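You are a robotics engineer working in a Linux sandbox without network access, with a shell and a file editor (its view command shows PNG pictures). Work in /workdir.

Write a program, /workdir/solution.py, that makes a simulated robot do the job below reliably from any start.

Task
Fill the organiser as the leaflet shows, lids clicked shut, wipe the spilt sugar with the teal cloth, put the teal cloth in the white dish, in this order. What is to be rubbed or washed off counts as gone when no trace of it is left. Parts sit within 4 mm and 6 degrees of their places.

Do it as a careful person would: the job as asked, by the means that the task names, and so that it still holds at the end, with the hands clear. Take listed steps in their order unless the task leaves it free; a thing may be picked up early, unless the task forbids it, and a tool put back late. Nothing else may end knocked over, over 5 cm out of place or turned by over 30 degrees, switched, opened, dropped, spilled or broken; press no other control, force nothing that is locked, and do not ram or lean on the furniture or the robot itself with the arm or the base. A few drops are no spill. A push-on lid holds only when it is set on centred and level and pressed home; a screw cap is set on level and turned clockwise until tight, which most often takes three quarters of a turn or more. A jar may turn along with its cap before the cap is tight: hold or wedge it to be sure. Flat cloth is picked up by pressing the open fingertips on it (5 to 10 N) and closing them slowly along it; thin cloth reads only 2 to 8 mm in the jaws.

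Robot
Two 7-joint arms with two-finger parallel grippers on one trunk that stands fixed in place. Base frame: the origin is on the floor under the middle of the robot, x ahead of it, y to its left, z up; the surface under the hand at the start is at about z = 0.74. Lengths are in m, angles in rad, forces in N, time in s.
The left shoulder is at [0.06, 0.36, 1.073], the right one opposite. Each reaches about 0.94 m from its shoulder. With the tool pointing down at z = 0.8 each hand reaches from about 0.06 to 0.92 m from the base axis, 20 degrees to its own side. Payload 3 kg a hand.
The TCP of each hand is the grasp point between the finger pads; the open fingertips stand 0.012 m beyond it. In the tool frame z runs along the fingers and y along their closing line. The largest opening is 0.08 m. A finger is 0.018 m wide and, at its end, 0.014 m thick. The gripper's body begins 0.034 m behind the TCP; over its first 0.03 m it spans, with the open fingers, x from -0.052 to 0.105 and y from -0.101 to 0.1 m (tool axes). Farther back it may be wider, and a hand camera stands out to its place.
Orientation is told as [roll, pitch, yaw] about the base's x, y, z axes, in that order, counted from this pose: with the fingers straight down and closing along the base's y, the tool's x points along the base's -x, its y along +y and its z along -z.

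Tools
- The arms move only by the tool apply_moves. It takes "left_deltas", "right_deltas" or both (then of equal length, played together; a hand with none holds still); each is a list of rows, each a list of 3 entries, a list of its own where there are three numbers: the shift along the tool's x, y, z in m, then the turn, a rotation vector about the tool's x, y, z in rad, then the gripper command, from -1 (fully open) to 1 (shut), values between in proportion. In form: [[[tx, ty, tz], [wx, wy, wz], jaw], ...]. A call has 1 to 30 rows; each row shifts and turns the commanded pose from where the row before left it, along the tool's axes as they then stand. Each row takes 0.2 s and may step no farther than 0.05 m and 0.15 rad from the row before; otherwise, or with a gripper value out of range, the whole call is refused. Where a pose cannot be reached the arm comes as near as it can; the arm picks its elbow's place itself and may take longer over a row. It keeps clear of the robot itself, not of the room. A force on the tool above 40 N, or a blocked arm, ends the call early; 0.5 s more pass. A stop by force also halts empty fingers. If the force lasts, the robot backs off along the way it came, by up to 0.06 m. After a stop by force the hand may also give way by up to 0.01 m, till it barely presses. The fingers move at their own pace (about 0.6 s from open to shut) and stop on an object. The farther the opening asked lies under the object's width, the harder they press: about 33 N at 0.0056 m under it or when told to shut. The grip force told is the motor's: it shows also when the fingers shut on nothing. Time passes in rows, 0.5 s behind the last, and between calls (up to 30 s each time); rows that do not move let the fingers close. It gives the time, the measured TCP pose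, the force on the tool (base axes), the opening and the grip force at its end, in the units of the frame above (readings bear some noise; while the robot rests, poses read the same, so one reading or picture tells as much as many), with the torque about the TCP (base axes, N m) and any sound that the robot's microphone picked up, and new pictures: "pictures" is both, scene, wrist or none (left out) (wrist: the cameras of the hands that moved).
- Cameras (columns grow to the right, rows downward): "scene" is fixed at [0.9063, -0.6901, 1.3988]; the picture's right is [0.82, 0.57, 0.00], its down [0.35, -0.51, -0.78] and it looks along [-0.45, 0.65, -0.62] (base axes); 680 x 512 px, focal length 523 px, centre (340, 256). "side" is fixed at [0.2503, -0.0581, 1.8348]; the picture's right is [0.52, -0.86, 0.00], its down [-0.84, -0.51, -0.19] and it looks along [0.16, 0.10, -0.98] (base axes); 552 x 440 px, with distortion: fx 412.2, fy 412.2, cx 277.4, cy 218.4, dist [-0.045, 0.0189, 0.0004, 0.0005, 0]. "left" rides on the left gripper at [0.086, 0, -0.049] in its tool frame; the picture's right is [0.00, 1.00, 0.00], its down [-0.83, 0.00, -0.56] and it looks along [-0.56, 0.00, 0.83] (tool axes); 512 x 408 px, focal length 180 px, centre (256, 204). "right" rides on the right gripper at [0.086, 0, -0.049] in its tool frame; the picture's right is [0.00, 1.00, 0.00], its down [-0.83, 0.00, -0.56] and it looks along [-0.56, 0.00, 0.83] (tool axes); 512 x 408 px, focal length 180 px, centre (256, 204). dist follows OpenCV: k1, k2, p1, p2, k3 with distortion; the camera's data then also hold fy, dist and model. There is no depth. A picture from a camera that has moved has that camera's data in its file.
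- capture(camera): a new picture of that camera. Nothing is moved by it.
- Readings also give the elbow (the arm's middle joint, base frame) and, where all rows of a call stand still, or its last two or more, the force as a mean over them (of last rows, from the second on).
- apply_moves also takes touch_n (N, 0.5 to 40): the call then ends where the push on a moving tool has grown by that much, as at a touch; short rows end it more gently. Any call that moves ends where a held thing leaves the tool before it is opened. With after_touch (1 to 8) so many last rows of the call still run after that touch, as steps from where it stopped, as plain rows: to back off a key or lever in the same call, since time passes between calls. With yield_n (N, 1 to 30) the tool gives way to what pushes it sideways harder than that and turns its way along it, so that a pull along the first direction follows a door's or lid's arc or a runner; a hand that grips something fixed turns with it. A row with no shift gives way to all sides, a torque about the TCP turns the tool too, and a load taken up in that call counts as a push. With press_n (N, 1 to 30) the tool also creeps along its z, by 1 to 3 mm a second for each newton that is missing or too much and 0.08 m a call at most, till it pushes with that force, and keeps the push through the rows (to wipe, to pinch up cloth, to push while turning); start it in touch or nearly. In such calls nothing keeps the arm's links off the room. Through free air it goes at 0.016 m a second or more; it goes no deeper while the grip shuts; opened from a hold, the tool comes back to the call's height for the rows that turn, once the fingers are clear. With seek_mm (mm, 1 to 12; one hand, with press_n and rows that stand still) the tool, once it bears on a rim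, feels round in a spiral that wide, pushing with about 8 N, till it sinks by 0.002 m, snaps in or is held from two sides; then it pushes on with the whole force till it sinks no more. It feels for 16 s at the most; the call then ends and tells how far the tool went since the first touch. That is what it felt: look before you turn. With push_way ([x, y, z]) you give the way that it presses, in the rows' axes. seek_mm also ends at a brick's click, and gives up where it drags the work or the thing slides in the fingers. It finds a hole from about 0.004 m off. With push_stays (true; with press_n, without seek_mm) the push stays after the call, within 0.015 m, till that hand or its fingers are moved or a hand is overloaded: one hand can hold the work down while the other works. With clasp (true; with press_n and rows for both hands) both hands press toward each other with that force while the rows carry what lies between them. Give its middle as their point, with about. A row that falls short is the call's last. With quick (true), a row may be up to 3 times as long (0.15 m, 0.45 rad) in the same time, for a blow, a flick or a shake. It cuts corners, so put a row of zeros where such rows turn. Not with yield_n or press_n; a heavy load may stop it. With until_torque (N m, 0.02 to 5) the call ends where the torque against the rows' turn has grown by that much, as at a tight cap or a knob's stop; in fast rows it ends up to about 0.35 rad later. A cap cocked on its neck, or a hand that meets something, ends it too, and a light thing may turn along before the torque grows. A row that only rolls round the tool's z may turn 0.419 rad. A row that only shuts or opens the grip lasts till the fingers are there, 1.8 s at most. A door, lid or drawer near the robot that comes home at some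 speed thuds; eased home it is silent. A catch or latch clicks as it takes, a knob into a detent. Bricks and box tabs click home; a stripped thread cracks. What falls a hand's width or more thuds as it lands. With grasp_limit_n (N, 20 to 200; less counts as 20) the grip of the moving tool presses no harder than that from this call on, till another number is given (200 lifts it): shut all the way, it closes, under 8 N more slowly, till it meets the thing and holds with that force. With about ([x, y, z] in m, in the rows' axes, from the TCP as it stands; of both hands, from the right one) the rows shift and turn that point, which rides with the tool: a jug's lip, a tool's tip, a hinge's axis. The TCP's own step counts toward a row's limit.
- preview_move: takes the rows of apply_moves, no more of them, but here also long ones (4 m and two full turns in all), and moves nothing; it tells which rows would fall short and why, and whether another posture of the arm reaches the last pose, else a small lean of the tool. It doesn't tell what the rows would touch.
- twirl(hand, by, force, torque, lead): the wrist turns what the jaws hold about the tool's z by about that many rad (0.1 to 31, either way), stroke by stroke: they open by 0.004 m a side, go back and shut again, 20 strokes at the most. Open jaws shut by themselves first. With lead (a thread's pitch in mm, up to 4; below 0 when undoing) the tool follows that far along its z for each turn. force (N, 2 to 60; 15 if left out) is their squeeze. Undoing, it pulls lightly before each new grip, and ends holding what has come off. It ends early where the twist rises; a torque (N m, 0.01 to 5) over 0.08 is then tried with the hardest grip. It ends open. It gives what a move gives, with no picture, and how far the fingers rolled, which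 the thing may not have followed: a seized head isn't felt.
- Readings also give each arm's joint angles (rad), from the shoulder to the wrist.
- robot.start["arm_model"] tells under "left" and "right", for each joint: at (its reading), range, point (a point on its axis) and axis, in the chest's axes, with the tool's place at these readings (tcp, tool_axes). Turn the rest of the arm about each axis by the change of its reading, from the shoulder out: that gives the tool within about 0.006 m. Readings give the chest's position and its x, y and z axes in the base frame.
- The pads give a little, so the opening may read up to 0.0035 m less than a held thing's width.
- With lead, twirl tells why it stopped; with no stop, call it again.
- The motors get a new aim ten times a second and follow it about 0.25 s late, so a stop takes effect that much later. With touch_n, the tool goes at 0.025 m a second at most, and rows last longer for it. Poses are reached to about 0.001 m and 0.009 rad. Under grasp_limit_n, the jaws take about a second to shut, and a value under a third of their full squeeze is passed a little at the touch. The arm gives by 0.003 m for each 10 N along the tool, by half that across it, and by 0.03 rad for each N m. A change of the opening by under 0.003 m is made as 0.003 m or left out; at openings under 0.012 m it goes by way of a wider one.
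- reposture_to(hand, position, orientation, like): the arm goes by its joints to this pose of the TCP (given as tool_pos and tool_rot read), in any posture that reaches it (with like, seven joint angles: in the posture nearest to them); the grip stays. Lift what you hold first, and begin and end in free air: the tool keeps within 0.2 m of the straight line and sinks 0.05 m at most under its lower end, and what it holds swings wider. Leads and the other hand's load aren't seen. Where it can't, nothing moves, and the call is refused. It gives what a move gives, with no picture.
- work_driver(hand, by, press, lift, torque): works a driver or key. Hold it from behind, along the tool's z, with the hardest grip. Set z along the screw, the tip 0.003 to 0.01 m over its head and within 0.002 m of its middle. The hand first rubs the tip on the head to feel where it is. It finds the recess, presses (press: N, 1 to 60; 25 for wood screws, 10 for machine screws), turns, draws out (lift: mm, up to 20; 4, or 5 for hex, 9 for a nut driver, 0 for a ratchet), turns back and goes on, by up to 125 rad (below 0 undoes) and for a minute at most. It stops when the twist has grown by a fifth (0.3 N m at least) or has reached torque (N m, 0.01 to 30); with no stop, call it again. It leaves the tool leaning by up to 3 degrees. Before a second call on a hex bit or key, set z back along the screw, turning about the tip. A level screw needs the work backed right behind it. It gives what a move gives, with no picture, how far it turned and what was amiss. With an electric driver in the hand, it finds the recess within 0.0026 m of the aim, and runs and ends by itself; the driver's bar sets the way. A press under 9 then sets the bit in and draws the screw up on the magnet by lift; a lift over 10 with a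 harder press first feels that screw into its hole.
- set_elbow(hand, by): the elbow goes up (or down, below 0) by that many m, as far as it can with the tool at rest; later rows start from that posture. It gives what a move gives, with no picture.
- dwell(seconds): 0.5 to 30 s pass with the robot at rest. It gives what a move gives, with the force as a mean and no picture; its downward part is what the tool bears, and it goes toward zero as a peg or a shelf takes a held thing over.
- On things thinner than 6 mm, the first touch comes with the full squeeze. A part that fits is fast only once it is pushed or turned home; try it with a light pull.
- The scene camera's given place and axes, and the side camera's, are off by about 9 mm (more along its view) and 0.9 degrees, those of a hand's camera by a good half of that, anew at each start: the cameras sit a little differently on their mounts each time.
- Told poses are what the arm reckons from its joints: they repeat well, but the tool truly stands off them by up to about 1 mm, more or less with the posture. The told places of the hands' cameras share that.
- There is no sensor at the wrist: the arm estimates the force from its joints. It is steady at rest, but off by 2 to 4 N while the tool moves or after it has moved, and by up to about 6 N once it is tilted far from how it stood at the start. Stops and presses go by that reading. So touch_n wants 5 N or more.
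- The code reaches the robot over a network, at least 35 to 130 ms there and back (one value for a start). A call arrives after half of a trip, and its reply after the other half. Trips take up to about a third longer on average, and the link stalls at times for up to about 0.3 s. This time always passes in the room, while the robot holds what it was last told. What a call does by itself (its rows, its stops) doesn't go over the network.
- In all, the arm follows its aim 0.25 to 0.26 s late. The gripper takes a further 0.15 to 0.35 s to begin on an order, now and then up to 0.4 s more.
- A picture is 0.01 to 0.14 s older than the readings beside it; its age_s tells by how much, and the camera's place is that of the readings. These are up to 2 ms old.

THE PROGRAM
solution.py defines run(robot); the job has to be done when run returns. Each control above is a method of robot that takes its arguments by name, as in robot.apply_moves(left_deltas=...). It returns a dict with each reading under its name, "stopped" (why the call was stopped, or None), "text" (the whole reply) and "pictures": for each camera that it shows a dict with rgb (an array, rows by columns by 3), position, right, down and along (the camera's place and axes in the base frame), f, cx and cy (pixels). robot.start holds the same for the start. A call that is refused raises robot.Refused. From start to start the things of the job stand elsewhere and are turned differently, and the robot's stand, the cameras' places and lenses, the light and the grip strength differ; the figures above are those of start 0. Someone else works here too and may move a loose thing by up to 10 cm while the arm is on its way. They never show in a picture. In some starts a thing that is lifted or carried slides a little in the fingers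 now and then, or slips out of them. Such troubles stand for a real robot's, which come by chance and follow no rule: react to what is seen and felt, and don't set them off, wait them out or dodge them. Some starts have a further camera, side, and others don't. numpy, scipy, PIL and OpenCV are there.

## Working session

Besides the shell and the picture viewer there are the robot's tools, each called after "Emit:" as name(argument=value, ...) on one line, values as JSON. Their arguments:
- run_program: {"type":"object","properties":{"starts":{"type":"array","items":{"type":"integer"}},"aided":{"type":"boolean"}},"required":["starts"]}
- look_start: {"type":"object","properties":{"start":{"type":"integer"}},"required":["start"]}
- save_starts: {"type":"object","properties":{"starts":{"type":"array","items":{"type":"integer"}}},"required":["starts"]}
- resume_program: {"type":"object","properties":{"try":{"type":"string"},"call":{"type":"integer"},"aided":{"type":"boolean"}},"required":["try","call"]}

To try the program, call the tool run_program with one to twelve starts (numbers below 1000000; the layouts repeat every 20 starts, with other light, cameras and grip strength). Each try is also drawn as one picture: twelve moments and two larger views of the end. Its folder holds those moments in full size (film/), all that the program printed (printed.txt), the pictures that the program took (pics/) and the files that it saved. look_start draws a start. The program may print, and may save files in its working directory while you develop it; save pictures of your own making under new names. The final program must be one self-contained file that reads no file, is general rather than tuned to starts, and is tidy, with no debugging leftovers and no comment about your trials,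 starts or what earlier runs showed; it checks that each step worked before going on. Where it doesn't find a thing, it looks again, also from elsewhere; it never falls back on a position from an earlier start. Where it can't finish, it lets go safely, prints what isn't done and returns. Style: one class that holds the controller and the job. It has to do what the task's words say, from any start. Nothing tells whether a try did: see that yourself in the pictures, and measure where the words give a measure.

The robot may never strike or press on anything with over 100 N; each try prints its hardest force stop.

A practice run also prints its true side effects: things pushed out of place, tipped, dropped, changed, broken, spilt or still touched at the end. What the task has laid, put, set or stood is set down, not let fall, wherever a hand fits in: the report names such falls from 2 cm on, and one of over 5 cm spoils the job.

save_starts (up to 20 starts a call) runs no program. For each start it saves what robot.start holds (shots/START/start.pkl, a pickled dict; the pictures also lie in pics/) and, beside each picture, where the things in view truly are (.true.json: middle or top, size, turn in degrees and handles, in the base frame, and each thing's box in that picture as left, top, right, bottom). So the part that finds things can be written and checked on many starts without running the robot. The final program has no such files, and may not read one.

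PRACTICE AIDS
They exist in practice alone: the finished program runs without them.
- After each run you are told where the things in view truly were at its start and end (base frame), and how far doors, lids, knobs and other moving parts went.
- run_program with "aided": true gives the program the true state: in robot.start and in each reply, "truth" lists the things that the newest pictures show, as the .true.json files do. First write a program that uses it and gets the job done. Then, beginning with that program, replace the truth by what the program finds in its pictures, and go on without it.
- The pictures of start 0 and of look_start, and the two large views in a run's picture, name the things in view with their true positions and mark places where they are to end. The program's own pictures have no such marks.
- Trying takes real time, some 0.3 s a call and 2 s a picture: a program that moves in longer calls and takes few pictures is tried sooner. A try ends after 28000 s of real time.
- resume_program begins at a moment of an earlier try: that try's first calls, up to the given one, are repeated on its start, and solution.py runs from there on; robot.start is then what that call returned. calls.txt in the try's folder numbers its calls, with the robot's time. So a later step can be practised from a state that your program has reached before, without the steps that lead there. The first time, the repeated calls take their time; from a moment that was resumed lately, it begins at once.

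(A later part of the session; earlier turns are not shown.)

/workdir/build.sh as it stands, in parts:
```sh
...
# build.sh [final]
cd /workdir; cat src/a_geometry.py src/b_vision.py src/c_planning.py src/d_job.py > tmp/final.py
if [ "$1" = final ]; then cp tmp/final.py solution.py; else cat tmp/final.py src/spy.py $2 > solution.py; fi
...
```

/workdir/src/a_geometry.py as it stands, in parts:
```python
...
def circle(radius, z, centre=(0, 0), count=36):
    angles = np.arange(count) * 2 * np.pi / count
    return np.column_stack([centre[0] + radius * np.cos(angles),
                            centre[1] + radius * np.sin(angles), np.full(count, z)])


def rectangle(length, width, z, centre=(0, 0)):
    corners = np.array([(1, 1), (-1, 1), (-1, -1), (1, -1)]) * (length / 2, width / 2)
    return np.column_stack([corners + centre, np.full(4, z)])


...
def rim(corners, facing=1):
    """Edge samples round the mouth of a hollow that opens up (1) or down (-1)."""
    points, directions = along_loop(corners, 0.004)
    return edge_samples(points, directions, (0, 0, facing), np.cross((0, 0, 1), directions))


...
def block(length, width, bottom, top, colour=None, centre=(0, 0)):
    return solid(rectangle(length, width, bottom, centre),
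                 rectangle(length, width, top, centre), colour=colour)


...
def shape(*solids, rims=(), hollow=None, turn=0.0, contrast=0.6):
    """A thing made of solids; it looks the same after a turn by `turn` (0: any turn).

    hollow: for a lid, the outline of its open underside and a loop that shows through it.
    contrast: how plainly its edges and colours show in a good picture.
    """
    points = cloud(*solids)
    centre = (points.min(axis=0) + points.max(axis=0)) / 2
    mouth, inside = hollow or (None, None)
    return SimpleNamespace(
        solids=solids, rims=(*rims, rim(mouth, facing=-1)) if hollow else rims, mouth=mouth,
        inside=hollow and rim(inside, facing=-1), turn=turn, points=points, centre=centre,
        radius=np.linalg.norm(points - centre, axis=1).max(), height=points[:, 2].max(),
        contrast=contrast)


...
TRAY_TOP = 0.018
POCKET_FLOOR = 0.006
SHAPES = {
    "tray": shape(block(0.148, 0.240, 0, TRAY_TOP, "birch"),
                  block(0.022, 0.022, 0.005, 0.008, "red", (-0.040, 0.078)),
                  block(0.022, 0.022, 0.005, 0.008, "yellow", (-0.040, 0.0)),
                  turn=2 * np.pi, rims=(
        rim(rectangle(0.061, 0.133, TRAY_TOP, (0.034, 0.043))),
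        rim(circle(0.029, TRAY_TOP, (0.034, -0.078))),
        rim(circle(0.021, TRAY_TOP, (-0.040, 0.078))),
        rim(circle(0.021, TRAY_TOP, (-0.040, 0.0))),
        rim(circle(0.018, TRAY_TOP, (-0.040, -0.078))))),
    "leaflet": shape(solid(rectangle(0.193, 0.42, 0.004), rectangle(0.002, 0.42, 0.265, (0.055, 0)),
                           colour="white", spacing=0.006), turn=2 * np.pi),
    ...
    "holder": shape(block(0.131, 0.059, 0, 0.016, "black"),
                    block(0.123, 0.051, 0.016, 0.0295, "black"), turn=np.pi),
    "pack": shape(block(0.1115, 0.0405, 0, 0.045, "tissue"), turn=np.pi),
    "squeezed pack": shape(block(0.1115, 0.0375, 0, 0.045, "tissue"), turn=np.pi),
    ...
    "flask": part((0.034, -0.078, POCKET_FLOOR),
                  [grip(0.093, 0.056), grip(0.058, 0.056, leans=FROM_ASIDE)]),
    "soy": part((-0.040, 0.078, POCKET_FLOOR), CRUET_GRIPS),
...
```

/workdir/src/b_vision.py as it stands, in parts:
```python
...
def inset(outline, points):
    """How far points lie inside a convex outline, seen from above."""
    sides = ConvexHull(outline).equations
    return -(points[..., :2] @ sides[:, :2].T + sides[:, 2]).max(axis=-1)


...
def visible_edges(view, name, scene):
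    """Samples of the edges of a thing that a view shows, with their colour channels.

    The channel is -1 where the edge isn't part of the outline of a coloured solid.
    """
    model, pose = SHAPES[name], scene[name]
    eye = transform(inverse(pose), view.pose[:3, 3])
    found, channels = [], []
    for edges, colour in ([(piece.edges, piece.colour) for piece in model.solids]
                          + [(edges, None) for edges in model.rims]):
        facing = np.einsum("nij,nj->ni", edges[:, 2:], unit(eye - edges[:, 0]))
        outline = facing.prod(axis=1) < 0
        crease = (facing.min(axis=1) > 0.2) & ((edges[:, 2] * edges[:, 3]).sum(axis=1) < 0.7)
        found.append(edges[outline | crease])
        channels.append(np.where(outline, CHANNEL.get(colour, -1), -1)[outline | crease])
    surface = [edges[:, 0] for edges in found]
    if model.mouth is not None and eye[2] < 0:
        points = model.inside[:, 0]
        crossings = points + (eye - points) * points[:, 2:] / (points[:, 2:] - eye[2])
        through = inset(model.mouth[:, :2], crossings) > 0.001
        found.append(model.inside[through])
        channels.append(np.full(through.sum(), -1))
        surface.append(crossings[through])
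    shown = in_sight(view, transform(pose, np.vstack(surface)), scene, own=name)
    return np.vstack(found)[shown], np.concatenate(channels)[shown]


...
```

```bash
cd /workdir && cat src/spy.py src/inject.py tmp/ff.py rp.py an2.py an.py
```

```text
# ======================= development only =======================
import pickle, sys, time, traceback, zlib
LOG=open(globals().get('LOGNAME','log.txt'),'w'); DEPTH=[0]; TRUTH={}; JOB=[None]
def log(*a): LOG.write(' '*DEPTH[0]+' '.join(map(str,a))+'\n'); LOG.flush()
NAMES={'tissue holder':'holder','tissue pack':'pack','tissue cover':'cover','peach flask':'flask','soy sauce cruet':'soy','vinegar cruet':'vinegar','toothpick pot':'pot','toothpick cap':'cap','teal cloth':'cloth','white dish':'dish','leaflet':'leaflet','spilt sugar':'sugar'}
def f3(x,k=1000): return '['+' '.join('%.1f'%(v*k) for v in np.ravel(x))+']'
def terr(name,P):
    t=TRUTH.get(name.replace('squeezed ',''))
    if name=='tray' and 'sugar' in TRUTH: return 'err'+f3(P[:2,3]-TRUTH['sugar']['centre'][:2]-(0.175,0.025))+f3(heading(P),57.3)
    if not t or P is None: return ''
    s='err'+f3(transform(P,SHAPES[name].centre)-t['centre'])
    if SHAPES[name].turn and 'yaw' in t: s+=f3(wrapped(heading(P)-np.radians(t['yaw']+90*(name=='leaflet')),SHAPES[name].turn),57.3)
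    tilt=np.degrees(np.arccos(np.clip(P[2,2],-1,1)))
    if name!='leaflet' and (tilt>1 or (t.get('tilt') or 0)>1): s+=' tilt %.0f/%s'%(tilt,t.get('tilt'))
    return s
class Spy:
    def __init__(s,robot):
        s.r=robot; s.Refused=robot.Refused; s.n=0; s.pics=0; s.rec=open('rec.pkl','wb') if not globals().get('REPLAY') else None; s.start=robot.start; s.note('start',{},robot.start)
    def note(s,name,k,r):
        if s.rec:
            d={a:b for a,b in r.items() if a!='arm_model'}
            d['pictures']={c:{**p,'rgb':cv2.imencode('.png',p['rgb'])[1]} for c,p in (r.get('pictures') or {}).items() if name!='start'}
            pickle.dump((name,k,d),s.rec); s.rec.flush()
        held=JOB[0] and JOB[0].held and JOB[0].held.name
        for t in r.get('truth') or []:
            if 'centre' not in t or t['name'] not in NAMES: continue
            n=NAMES[t['name']]; old=TRUTH.get(n); TRUTH[n]=t
            if old and n!=held and np.linalg.norm(np.subtract(old['centre'],t['centre']))>0.004: log('MOVED',n,old['centre'],t['centre'],t.get('tilt'))
    def __getattr__(s,name):
        def call(**k):
            s.n+=1; r=getattr(s.r,name)(**k); s.note(name,k,r); h=JOB[0].hand
            opt={a:(b if not isinstance(b,list) else len(b)) for a,b in k.items()}
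            if name=='capture': log('#%d pic %d'%(s.n,s.pics),h); s.pics+=1
            elif name=='preview_move':
                if 'fall short' in r['text']: log('#%d preview'%s.n,r['text'][:170].replace('\n',' '))
            else:
                ex=[x[:200] for x in r['text'].split('\n') if not x.startswith(('left_','right_','clock','chest','left joints','right joints','stops so far')) and 'changed by as much' not in x]
                log('#%d'%s.n,name if name!='apply_moves' else '',*['%s=%s'%(a.replace('_deltas',''),b) for a,b in opt.items()],'t',r['clock'],f3(r[h+'_tool_pos']),f3(r[h+'_tool_rot'],57.3),'F',f3(r[h+'_wrist_force'],1),'w',r[h+'_grip_width'],'q3 %.2f'%r[h+'_joint angles'][2],'STOP' if r['stopped'] else '',ex or '')
            return r
        return call
def show(x):
    if isinstance(x,SimpleNamespace) and hasattr(x,'pick'):
        g=lambda T:'%.0f/%.0f'%(np.degrees(wrist_turn(x.hand,T)[0]),np.degrees(Rotation.from_matrix((T@FINGERS_DOWN)[:3,:3]).as_euler('xyz')[1]))
        return 'plan(%s %s c%.1f %s>%s %s)'%(x.key,'seat' if getattr(x,'seat',0) else 'DRAG' if x.key[1]=='drag' else 'RELAY' if x.key[0] in PARTS and x.key[2]!='press' else '',x.cost,g(x.pick),g(x.place),f3(x.place[:3,3]))
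    if isinstance(x,(str,bool,np.bool_,float,int)) or x is None: return str(x)
    if isinstance(x,list): return str(x) if all(isinstance(v,str) for v in x) else 'list%d'%len(x)
    return '.'
def trace(name):
    f=getattr(Job,name)
    def g(self,*a,**k):
        JOB[0]=self; quiet=name in('recognise','find_missing','measure_hold','reaches','choose','seated')
        if not quiet: log('>',name,*map(show,a))
        DEPTH[0]+=1; t=time.process_time(); before=self.held and self.held.pose
        try: r=f(self,*a,**k)
        finally: DEPTH[0]-=1
        ex=''
        if name=='recognise' and a[0] in self.scene: ex=terr(a[0],self.scene[a[0]])
        if name=='calibrate' and r: C=self.corrections[a[0]]; ex=f3(C[:3,3])+f3(Rotation.from_matrix(C[:3,:3]).as_rotvec(),57.3)+terr('tray',self.scene['tray'])
        if name=='measure_hold': ex=terr(self.held.name,a[0].tool@self.held.pose)+(' HOLD CHANGED'+f3(transform(self.held.pose,SHAPES[self.held.name].centre)-transform(before,SHAPES[self.held.name].centre)) if not np.allclose(before,self.held.pose) else '')
        if name=='bring_on' and a[0] in TRUTH: ex='RESULT '+terr(a[0],seat_of(self.scene,a[0]))
        if not(name=='find_missing' and not r): log('<',name,show(a[0]) if a and quiet else '','FAIL' if r is False or r is np.False_ else show(r),ex,'cpu %.1f'%(time.process_time()-t))
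        return r
    setattr(Job,name,g)
for _n in ('survey calibrate recognise locate look_closely find_missing choose bring_on drag approach grasp measure_hold set_down release press_home inspect_organiser take_cloth wipe_up_sugar rub put_cloth_in_dish dish_is_under lay_cloth let_go').split(): trace(_n)
_refit=refit
def refit(views,name,scene,*a,**k):
    r=_refit(views,name,scene,*a,**k); who=sys._getframe(1).f_code.co_name
    if who in('approach','grasp','release','inspect_organiser','dish_is_under') or who=="find_missing" and r[0]<0.4 or who=='<genexpr>' and sys._getframe(2).f_code.co_name=='release' and r[0]>0.6 or globals().get('VERBOSE'):
        log('fit',who,name,'ev %.2f'%r[0],'moved',f3((r[1]-scene[name])[:3,3]),terr(name,r[1]))
    return r
def _finder(f):
    def g(views,name,*a):
        r=sorted(f(views,name,*a),key=lambda e:-e[0]); c=lambda P:transform(P,SHAPES[name].centre)
        other=[e[0] for e in r if np.linalg.norm(c(e[1])-c(r[0][1]))>0.015]
        if r: log('found',name,'%.2f'%r[0][0],'next %.2f'%max(other,default=0),f3(c(r[0][1])))
        return r
    return g
find_standing=_finder(find_standing); find_fallen=_finder(find_fallen)
_sugar=find_sugar
def find_sugar(*a):
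    r=_sugar(*a); log('sugar',len(r),f3(r.min(0)[:2])+f3(r.max(0)[:2]) if len(r) else '',TRUTH.get('sugar',{}).get('centre')); return r
def run(robot):
    job=Job(Spy(robot)); JOB[0]=job
    try: job.run()
    except Exception: log(traceback.format_exc()); raise
    import resource; log('END',sorted(STEPS.keys()-job.done),'cpu %.0f'%time.process_time(),'rss',resource.getrusage(0).ru_maxrss//1024)
# ---- development only: the program itself opens its hand on the way, to practise recovery
_travel=Job.travel; PLAN={}
def travel(self,end):
    if not PLAN:
        g=PLAN['g']=np.random.default_rng(SEED+zlib.crc32(self.robot.start['pictures']['left']['rgb'][:4].tobytes()))
        PLAN['drops']=list(g.choice(CHOICE,NDROP,replace=False)); log('INJECT plan',*PLAN['drops'])
    g=PLAN['g']
    if self.held and self.held.name in PLAN['drops'] and np.linalg.norm((end-self.tool())[:2,3])>0.06:
        name=self.held.name; PLAN['drops'].remove(name)
        load=transform(self.held.pose,SHAPES[self.held.shape].points[::3])
        way=route(terrain_of(self.scene,name),self.table,self.hand,self.tool(),end,np.vstack([hand_points(self.width()),load]),TABLE)
        path=self.path(self.tool(),way,0.04); k=int(g.integers(len(path)//3,len(path)-2))
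        if g.random()<HARSH and name!='cloth':
            self.play(deltas(path[:k+1],self.jaw())); T=self.tool(); tilt=g.uniform(0.6,1.0)*g.choice([-1,1])
            opts=[raised(T,0.05)@pose_of(pitch=s*tilt) for s in (1,-1)]
            T2=min(opts,key=lambda P:strain(self.hand,P)+3*(P[2,2]>-0.4)); self.move(raised(T,0.05),T2); self.set_opening(FULL_OPENING); how='harsh'
        else:
            self.play(deltas(path[:k+1],self.jaw())[-26:] if k<=26 else deltas(path[:k+1],self.jaw())) if k>26 else None
            self.play((deltas(path[:k+1],self.jaw()) if k<=26 else [])[:-1]+deltas(path[k-1:k+2],-1)); self.openings[self.hand]=FULL_OPENING; how='moving'
        self.note(self.robot.dwell(seconds=1.0)); self.lift(0.09); self.set_opening(0)
        log('INJECT',name,how,'at',f3(self.tool()[:3,3])); return False
    return _travel(self,end)
Job.travel=travel
# ff.py RUN:name:lastpic[:n] ...   replay a search for a fallen part
exec(open('rp.py').read())
ims=[]
for arg in sys.argv[1:]:
    run,name,last,*n=arg.split(':'); last=int(last); idx=range(last+1-int(n[0] if n else 4),last+1)
    R=Run(run.replace('_','_start')); sc=R.scene(last); sc.pop(name,None); V=[R.view(i) for i in idx]; t=R.pics[last].truth[name]
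    j=Job(R.robot()); j.scene=sc; j.table=R.table; j.searches[name]=1
    c=np.array(t['centre'])[:2]+(0.03,-0.02); area=c+np.array([[-1],[1]])*(SHAPES[name].radius+0.16)
    t0=time.process_time()
    found=sorted(find_fallen([unexplained(v,sc) for v in V],name,sc,R.table,area),key=lambda e:-e[0]); dt=time.process_time()-t0
    print(arg,'truth',t['centre'],t.get('tilt'),t.get('yaw'),'%.1fs'%dt); shown=[]
    for s,P in found:
        if len(shown)<int(os.environ.get('N',3)) and all(difference(name,P,Q)>0.003 for Q in shown):
            shown.append(P); print('    %.2f'%s,'agr %.2f'%agreement(V,name,{**sc,name:P}),(transform(P,SHAPES[name].centre)-t['centre'])*1000,'tilt %.0f'%np.degrees(np.arccos(np.clip(P[2,2],-1,1))))
    if j.recognise(name,V,area,FAINT):
        P=j.scene[name]; print('  ->',(transform(P,SHAPES[name].centre)-t['centre'])*1000,'tilt %.0f'%np.degrees(np.arccos(np.clip(P[2,2],-1,1))))
        k=int(np.clip(0.17/SHAPES[name].radius,2,6))
        ims.append(np.hstack([draw(v,j.scene,[name],k,(name,300,300)) for v in (V*4)[:4]]))
if ims: cv2.imwrite('tmp/a.png',np.vstack(ims)[...,::-1])
import os,sys,glob,pickle,time
exec(''.join(open(f'src/{f}.py').read() for f in('a_geometry','b_vision','c_planning','d_job')))
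from dev import save,grid
from data import NAMES
np.set_printoptions(suppress=True,precision=2,linewidth=200)
def vec(P): return np.r_[P[:3,3]*1000,np.degrees(Rotation.from_matrix(P[:3,:3]).as_rotvec())]
def draw(v,scene,names=None,k=2,crop=None):
    im=cv2.resize(np.clip(v.image*(0.6+0.4*v.clear[...,None])*1.2,0,255).astype(np.uint8),None,fx=k,fy=k,interpolation=cv2.INTER_CUBIC)
    for n in (scene if names is None else names):
        e,ch=visible_edges(v,n,scene)
        for p,c in zip(project(v,transform(scene[n],e[:,0])),ch): cv2.circle(im,tuple(np.round(((p+0.5)*k-0.5)*16).astype(int)),8,(0,255,0) if c>=0 else (255,0,255),-1,cv2.LINE_AA,4)
    if crop:
        p=project(v,transform(scene[crop[0]],SHAPES[crop[0]].centre)); im=cv2.getRectSubPix(im,(crop[1],crop[2]),tuple(float(x) for x in np.clip(p*k,0,(512*k,408*k))))
    return im
class Run:
    def __init__(s,name):
        s.dir=glob.glob(f'runs/{name}')[0]; s.calls=[]; s.pics=[]; truth={}; last=None
        with open(s.dir+'/rec.pkl','rb') as f:
            while True:
                try: c=pickle.load(f)
                except EOFError: break
                s.calls.append(c)
                truth={**truth,**{NAMES[t['name']]:t for t in c[2].get('truth') or [] if 'centre' in t and t['name'] in NAMES}}
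                if 'left_tool_pos' in c[2]: last=c[2]
                if c[0]=='capture': s.pics.append(SimpleNamespace(hand=c[1]['camera'],pic=c[2]['pictures'][c[1]['camera']],truth=truth,reading=last,call=len(s.calls)-1))
        cache=s.dir+'/survey.pkl'
        if not os.path.exists(cache):
            j=Job(s.robot()); j.survey(); pickle.dump((j.corrections,j.scene,j.table,j.table_colours),open(cache,'wb'))
        s.corr,s.scene0,s.table,s.colours=pickle.load(open(cache,'rb'))
    def picture(s,p): return {**p,'rgb':cv2.imdecode(p['rgb'],1)}
    def robot(s):
        it=iter(s.calls[1:]); run=s
        class R:
            Refused=KeyError; start=s.calls[0][2]
            def __getattr__(r,name):
                def call(**k):
                    while True:
                        n,_,d=next(it)
                        if n==name: return {**d,'pictures':{c:run.picture(p) for c,p in d['pictures'].items()}}
                return call
        return R()
    def rgb(s,i): return s.picture(s.pics[i].pic)['rgb']
    def view(s,i):
        p=s.pics[i]; pic=s.picture(p.pic); c=np.array(s.colours[p.hand]); t=table_colour(pic['rgb'])
        return make_view(p.hand,pic,np.median(c/c[:,1:2],0)*(t if t is not None else c[-1])[1],p.reading[p.hand+'_grip_width'],s.corr[p.hand])
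    def scene(s,i):
        out=dict(s.scene0)
        for n,t in s.pics[i].truth.items():
            if n in PARTS or n=='dish':
                if (t.get('tilt') or 0)<3: out[n]=pose_of((*t['centre'][:2],t['centre'][2]-t['size'][2]/2),yaw=np.radians(t.get('yaw',0)))
                else: out.pop(n,None)
        return out
# compact story of a run: an2.py RUN [part] [max lines]
import sys,glob,re
d=glob.glob(f'runs/{sys.argv[1]}')[0]; want=sys.argv[2] if len(sys.argv)>2 else ''; n=int(sys.argv[3]) if len(sys.argv)>3 else 40
part=''; call=''; pic=''; out=[]
for l in open(d+'/log.txt'):
    s=l.strip()
    if m:=re.match(r'#(\d+)',s): call=m[1]
    if m:=re.search(r'pic (\d+)',s): pic=m[1]
    if s.startswith(('> bring_on','> press_home')): part=s.split()[-1]
    if s.startswith('> wipe'): part='cloth'
    if want not in('','-') and part!=want: continue
    s=re.sub(r' cpu [\d.]+','',s)
    if s.startswith('found'): f=s; continue
    if s.startswith('< recognise') and 'cloth' not in s and part: s=f+' '+s.split(' ',3)[3]
    elif s.startswith('< choose'): s=s.split(' ',3)[3]
    elif s.startswith('#') and any(k in s for k in('seek_mm','left the tool','out of reach','passed its limit','blocked','thud','force')): s=re.sub(r'.*? t [\d.]+ ','',s)
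    elif 'HOLD CHANGED' in s and max(abs(float(x)) for x in re.findall(r'CHANGED\[(.*?)\]',s)[0].split())>1.5: pass
    elif not(s.startswith(('INJECT','MOVED','END','sugar','Traceback')) or 'FAIL' in s and 'look_closely' not in s or s.startswith('< find_missing')): continue
    if part or want=='': out.append(f'{call}/{pic} {s[:170]}')
print('\n'.join(out[:n])); print(len(out),'lines')
import sys,glob,re
for pat in sys.argv[1:]:
  for d in sorted(glob.glob(f'runs/{pat}*')):
    print('==',d[5:],open(d+'/printed.txt').read().strip()[:150]); part=''; npre=0
    for l in open(d+'/log.txt'):
        s=l.strip()
        if s.startswith('> bring_on'): part=s.split()[-1]
        if s.startswith('> wipe'): part='cloth'
        keep=any(k in s for k in('FAIL','seek_mm','left the tool','out of reach','passed its limit','blocked','Traceback','Error','RELAY','DRAG','INJECT','END','< find_missing','thud')) or (s.startswith('> locate') and 'cloth' not in s) or (s.startswith('MOVED') and 'cloth' not in s)
        if s.startswith('found') and part: keep=True
        if s.startswith('< recognise') and part and 'cloth' not in s: keep=True
        if s.startswith('sugar') and not(s.startswith('sugar 0') or int(s.split()[1])>2500): keep=True
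        if 'HOLD CHANGED' in s and max(abs(float(x)) for x in re.findall(r'CHANGED\[(.*?)\]',s)[0].split())>1.5: keep=True
        m=re.search(r'err\[(.*?)\]',s)
        if m and ('measure_hold' in s or 'RESULT' in s) and max(abs(float(x)) for x in m[1].split())>2: keep=True
        if 'preview' in s: npre+=1
        if keep: print('  ',part,'|',re.sub(r' cpu [\d.]+','',s)[:210])
    if npre: print('   previews refused',npre)
```

```bash
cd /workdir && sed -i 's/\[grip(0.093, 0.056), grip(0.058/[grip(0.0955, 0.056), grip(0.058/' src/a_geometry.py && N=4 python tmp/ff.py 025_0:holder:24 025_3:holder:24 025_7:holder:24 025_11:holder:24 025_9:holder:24
```

```text
025_0:holder:24 truth [0.592, 0.072, 0.773] 0 95.0 3.0s
    0.90 agr 0.61 [  0.96  -0.23 -10.39] tilt 166
    0.74 agr 0.45 [-0.42  0.2  -2.76] tilt 0
    0.69 agr 0.46 [-2.51  1.91 -9.89] tilt 7
    0.67 agr 0.44 [-1.79  0.13 -5.09] tilt 27
  -> [  0.98  -0.21 -10.33] tilt 166
025_3:holder:24 truth [0.59, 0.078, 0.766] 13 23.0 3.2s
    0.75 agr 0.52 [  0.14  -0.84 -11.25] tilt 180
    0.62 agr 0.45 [-0.01  0.55 -4.38] tilt 10
    0.51 agr 0.34 [  2.22  -1.95 -11.25] tilt 0
    0.40 agr 0.30 [ 1.94 -3.62  6.89] tilt 112
  -> [  0.18  -0.81 -11.25] tilt 180
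025_7:holder:24 truth [0.743, 0.147, 0.764] 20 -57.0 3.2s
    0.65 agr 0.49 [-1.35 -1.34 -9.25] tilt 180
    0.61 agr 0.42 [-1.48 -1.92 -4.57] tilt 0
    0.52 agr 0.35 [ 1.51 -0.62 -9.25] tilt 0
    0.40 agr 0.28 [-8.38 -4.7   5.5 ] tilt 90
  -> [-1.38 -1.35 -9.25] tilt 180
025_11:holder:24 truth [0.712, 0.056, 0.771] 14 73.0 2.7s
    0.92 agr 0.63 [-0.12  0.54 -0.57] tilt 15
    0.75 agr 0.52 [  1.2   -2.05 -16.25] tilt 180
    0.71 agr 0.46 [  5.6    0.38 -16.25] tilt 0
    0.42 agr 0.32 [-10.72   3.14  10.58] tilt 83
  -> [  0.1   -1.34 -10.07] tilt 168
025_9:holder:24 truth [0.72, 0.143, 0.766] 9 -123.0 2.7s
    0.82 agr 0.55 [-0.4  -1.93 -3.3 ] tilt 8
    0.81 agr 0.55 [ -1.25  -2.87 -11.25] tilt 180
    0.73 agr 0.47 [  3.3   -0.99 -11.25] tilt 0
    0.48 agr 0.39 [-16.65 -27.87 -11.25] tilt 180
  -> [-0.57 -1.65 -9.6 ] tilt 173
```

View /workdir/tmp/a.png

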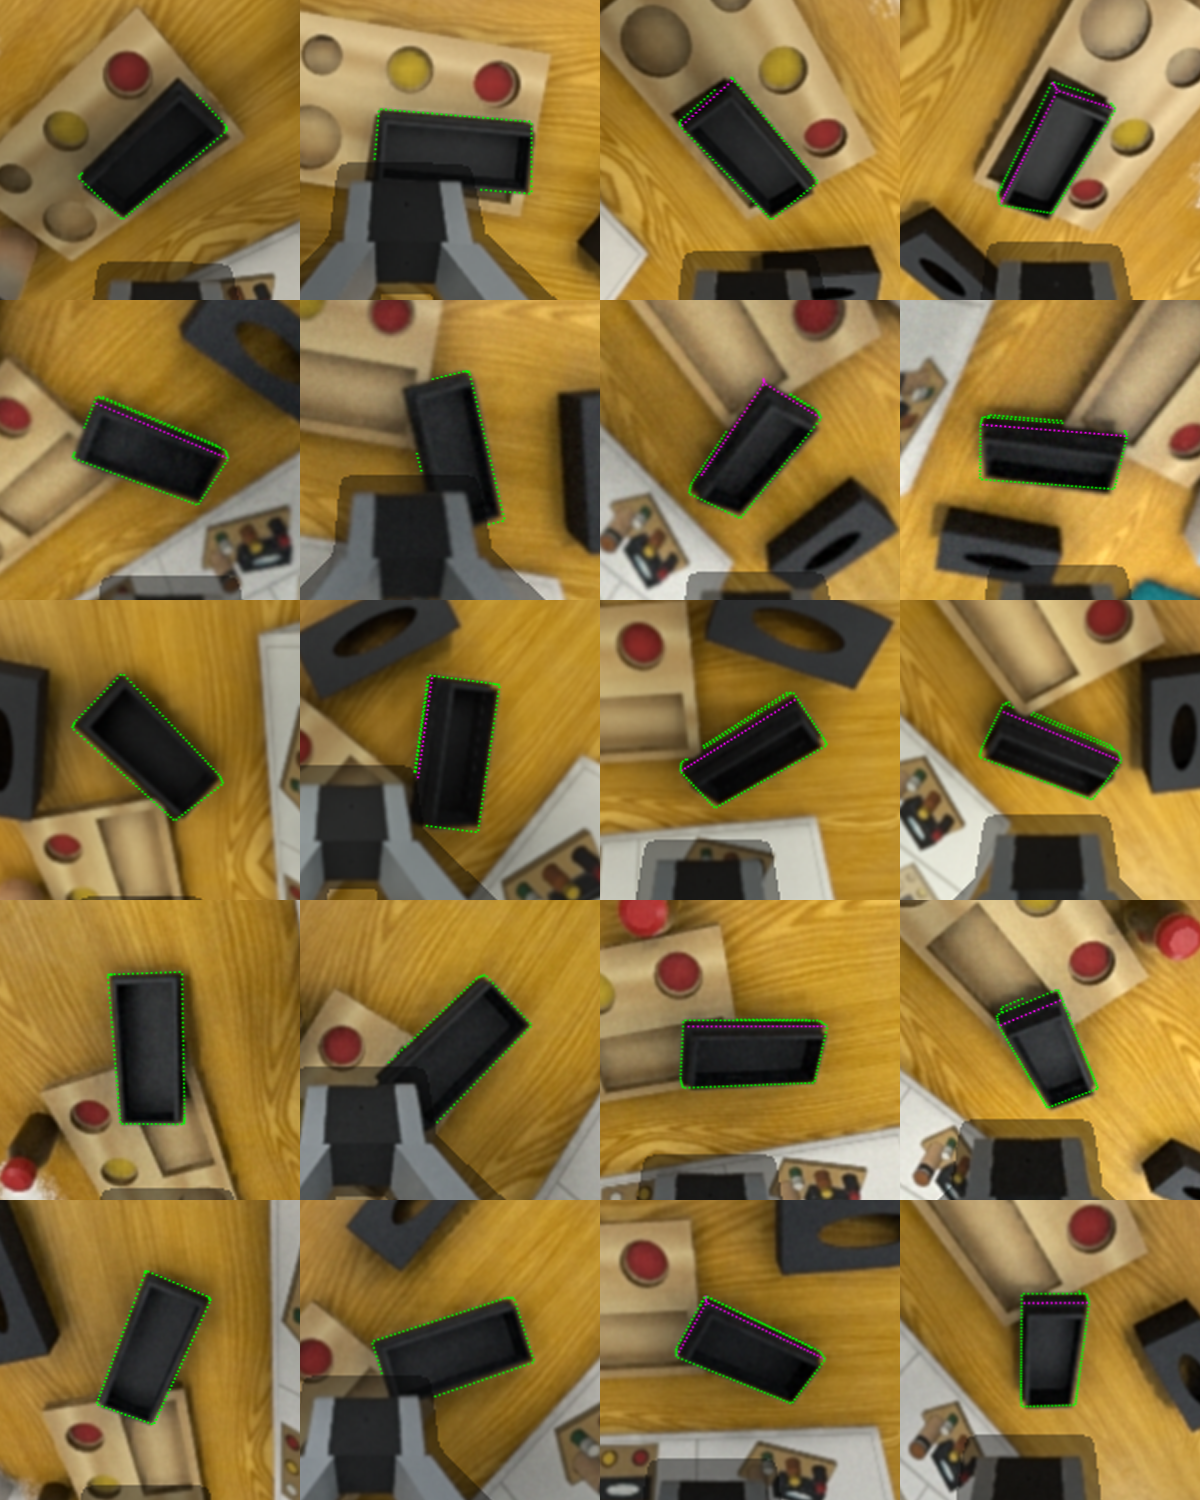

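```bash
cd /workdir && python - <<'E'
import re
p='src/a_geometry.py'; s=open(p).read()
s=s.replace('''    hollow: for a lid, the outline of its open underside and a loop that shows through it.
''','''    hollow: the outline of its open top or underside, and a loop that shows through it.
''')
s=s.replace('''    mouth, inside = hollow or (None, None)
    return SimpleNamespace(
        solids=solids, rims=(*rims, rim(mouth, facing=-1)) if hollow else rims, mouth=mouth,
        inside=hollow and rim(inside, facing=-1), turn=turn, points=points, centre=centre,
        radius=np.linalg.norm(points - centre, axis=1).max(), height=points[:, 2].max(),
        contrast=contrast)
''','''    if hollow:
        mouth, inside = hollow
        facing = np.sign(mouth[0, 2] - inside[0, 2])
        hollow = SimpleNamespace(mouth=mouth, inside=rim(inside, facing), facing=facing)
        rims = (*rims, rim(mouth, facing))
    return SimpleNamespace(
        solids=solids, rims=rims, hollow=hollow, turn=turn, points=points, centre=centre,
        radius=np.linalg.norm(points - centre, axis=1).max(), height=points[:, 2].max(),
        contrast=contrast)
''')
s=s.replace('''                    block(0.123, 0.051, 0.016, 0.0295, "black"), turn=np.pi),
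''','''                    block(0.123, 0.051, 0.016, 0.0295, "black"), turn=np.pi,
                    hollow=(rectangle(0.117, 0.045, 0.0295), rectangle(0.117, 0.045, 0.003))),
''')
s=s.replace('''SHAPES = {
    "tray": shape(''','''POCKETS = (rectangle(0.061, 0.133, TRAY_TOP, (0.034, 0.043)),
           circle(0.029, TRAY_TOP, (0.034, -0.078)), circle(0.021, TRAY_TOP, (-0.040, 0.078)),
           circle(0.021, TRAY_TOP, (-0.040, 0.0)), circle(0.018, TRAY_TOP, (-0.040, -0.078)))
SHAPES = {
    "tray": shape(''')
s=s.replace('''                  turn=2 * np.pi, rims=(
        rim(rectangle(0.061, 0.133, TRAY_TOP, (0.034, 0.043))),
        rim(circle(0.029, TRAY_TOP, (0.034, -0.078))),
        rim(circle(0.021, TRAY_TOP, (-0.040, 0.078))),
        rim(circle(0.021, TRAY_TOP, (-0.040, 0.0))),
        rim(circle(0.018, TRAY_TOP, (-0.040, -0.078))))),
''','''                  turn=2 * np.pi, rims=[rim(pocket) for pocket in POCKETS]),
''')
open(p,'w').write(s)
p='src/b_vision.py'; s=open(p).read()
s=s.replace('''    if model.mouth is not None and eye[2] < 0:
        points = model.inside[:, 0]
        crossings = points + (eye - points) * points[:, 2:] / (points[:, 2:] - eye[2])
        through = inset(model.mouth[:, :2], crossings) > 0.001
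        found.append(model.inside[through])
''','''    if (hollow := model.hollow) and hollow.facing * (eye - hollow.mouth[0])[2] > 0:
        points = hollow.inside[:, 0]
        shares = (hollow.mouth[0] - points)[:, 2:] / (eye - points)[:, 2:]
        crossings = points + shares * (eye - points)
        through = inset(hollow.mouth[:, :2], crossings) > 0.001
        found.append(hollow.inside[through])
''')
open(p,'w').write(s)
E
N=4 python tmp/ff.py 025_0:holder:24 025_3:holder:24 025_7:holder:24 025_11:holder:24 025_9:holder:24; cat tmp/ev.py
```

```text
025_0:holder:24 truth [0.592, 0.072, 0.773] 0 95.0 3.2s
    0.90 agr 0.61 [  0.96  -0.23 -10.39] tilt 166
    0.76 agr 0.47 [-0.16  0.16 -0.33] tilt 0
    0.69 agr 0.46 [ 0.31 -1.64 -0.65] tilt 3
    0.58 agr 0.39 [ 1.88 -0.29 -3.93] tilt 25
  -> [  0.98  -0.21 -10.33] tilt 166
025_3:holder:24 truth [0.59, 0.078, 0.766] 13 23.0 3.0s
    0.75 agr 0.52 [  0.14  -0.84 -11.25] tilt 180
    0.64 agr 0.45 [ 0.43  1.58 -2.2 ] tilt 11
    0.58 agr 0.40 [ 0.51 -1.37 -1.41] tilt 18
    0.43 agr 0.29 [  2.16  -1.49 -11.25] tilt 0
  -> [  0.18  -0.81 -11.25] tilt 180
025_7:holder:24 truth [0.743, 0.147, 0.764] 20 -57.0 3.2s
    0.70 agr 0.49 [ 0.82 -0.09 -1.53] tilt 24
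    0.65 agr 0.49 [-1.35 -1.34 -9.25] tilt 180
    0.53 agr 0.37 [-1.81 -1.81 -0.78] tilt 0
    0.51 agr 0.35 [ 2.53 -0.14 -9.25] tilt 0
  -> [ 0.83 -0.09 -1.52] tilt 24
025_11:holder:24 truth [0.712, 0.056, 0.771] 14 73.0 3.2s
    0.85 agr 0.58 [-0.08  0.77 -0.  ] tilt 14
    0.75 agr 0.52 [  1.2   -2.05 -16.25] tilt 180
    0.63 agr 0.41 [  6.2    0.35 -16.25] tilt 0
    0.41 agr 0.30 [-10.72   3.47  -1.5 ] tilt 90
  -> [ 0.03 -1.31 -9.93] tilt 168
025_9:holder:24 truth [0.72, 0.143, 0.766] 9 -123.0 3.0s
    0.81 agr 0.55 [ -1.25  -2.87 -11.25] tilt 180
    0.75 agr 0.53 [-0.05 -1.55 -2.12] tilt 7
    0.65 agr 0.42 [  3.27  -0.85 -11.25] tilt 0
    0.48 agr 0.39 [-16.65 -27.87 -11.25] tilt 180
  -> [ -1.27  -2.89 -11.25] tilt 180
import sys,glob,re,collections
d=collections.defaultdict(list)
for pat in sys.argv[1:]:
  for f in glob.glob(f'runs/{pat}*/log.txt'):
    for l in open(f):
        m=re.match(r'\s*fit (\S+) (.*?) ev ([\d.]+)',l)
        if m: d[m[1],m[2]].append(float(m[3]))
for k,v in sorted(d.items()):
    v=sorted(v); print('%-18s %-14s n%3d'%(*k,len(v)),' '.join('%.2f'%x for x in v[:9]),'.. med %.2f'%v[len(v)//2])
```

```bash
cd /workdir && N=4 python tmp/ff.py 025_9:cap:158 025_1:pack:36 025_1:pack:58 025_11:pack:91 025_11:pack:108
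```

```text
025_9:cap:158 truth [0.479, 0.021, 0.752] 180 -95.0 1.6s
    0.82 agr 0.66 [-0.63  0.25  4.64] tilt 7
    0.79 agr 0.62 [-0.25  0.21  0.  ] tilt 180
    0.79 agr 0.60 [-0.14  0.4   0.  ] tilt 0
    0.59 agr 0.51 [-1.9   1.65  4.68] tilt 75
  -> [-0.65  0.23  4.72] tilt 8
025_1:pack:36 truth [0.532, -0.193, 0.76] 90 108.0 2.0s
    0.79 agr 0.61 [1.14 1.28 0.25] tilt 90
    0.79 agr 0.61 [1.14 1.28 0.25] tilt 90
    0.54 agr 0.42 [1.19 1.74 2.5 ] tilt 180
    0.54 agr 0.42 [1.19 1.77 2.5 ] tilt 0
  -> [1.14 1.28 0.25] tilt 90
025_1:pack:58 truth [0.704, -0.031, 0.773] 0 90.0 1.8s
    0.80 agr 0.52 [ 0.78  0.53 -1.5 ] tilt 0
    0.70 agr 0.55 [2.31 1.48 2.73] tilt 112
    0.68 agr 0.51 [3.96 1.78 0.92] tilt 15
    0.66 agr 0.51 [4.02 1.74 1.06] tilt 164
  -> [ 0.78  0.53 -1.5 ] tilt 0
025_11:pack:91 truth [0.607, 0.19, 0.763] 0 101.0 1.7s
    1.05 agr 0.72 [ 0.84  1.07 -0.5 ] tilt 180
    1.01 agr 0.72 [ 0.84  1.07 -0.5 ] tilt 0
    0.76 agr 0.51 [2.52 1.25 1.73] tilt 90
    0.72 agr 0.52 [2.57 1.27 1.55] tilt 90
  -> [ 0.84  1.07 -0.5 ] tilt 180
025_11:pack:108 truth [0.704, -0.03, 0.773] 180 -90.0 2.0s
    1.10 agr 0.74 [ 0.07  0.82 -0.47] tilt 0
    1.10 agr 0.74 [ 0.08  0.82 -0.48] tilt 180
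    0.78 agr 0.61 [ 3.59  0.51 -2.54] tilt 75
    0.77 agr 0.60 [ 3.49  0.52 -2.54] tilt 105
  -> [ 0.07  0.82 -0.47] tilt 0
```

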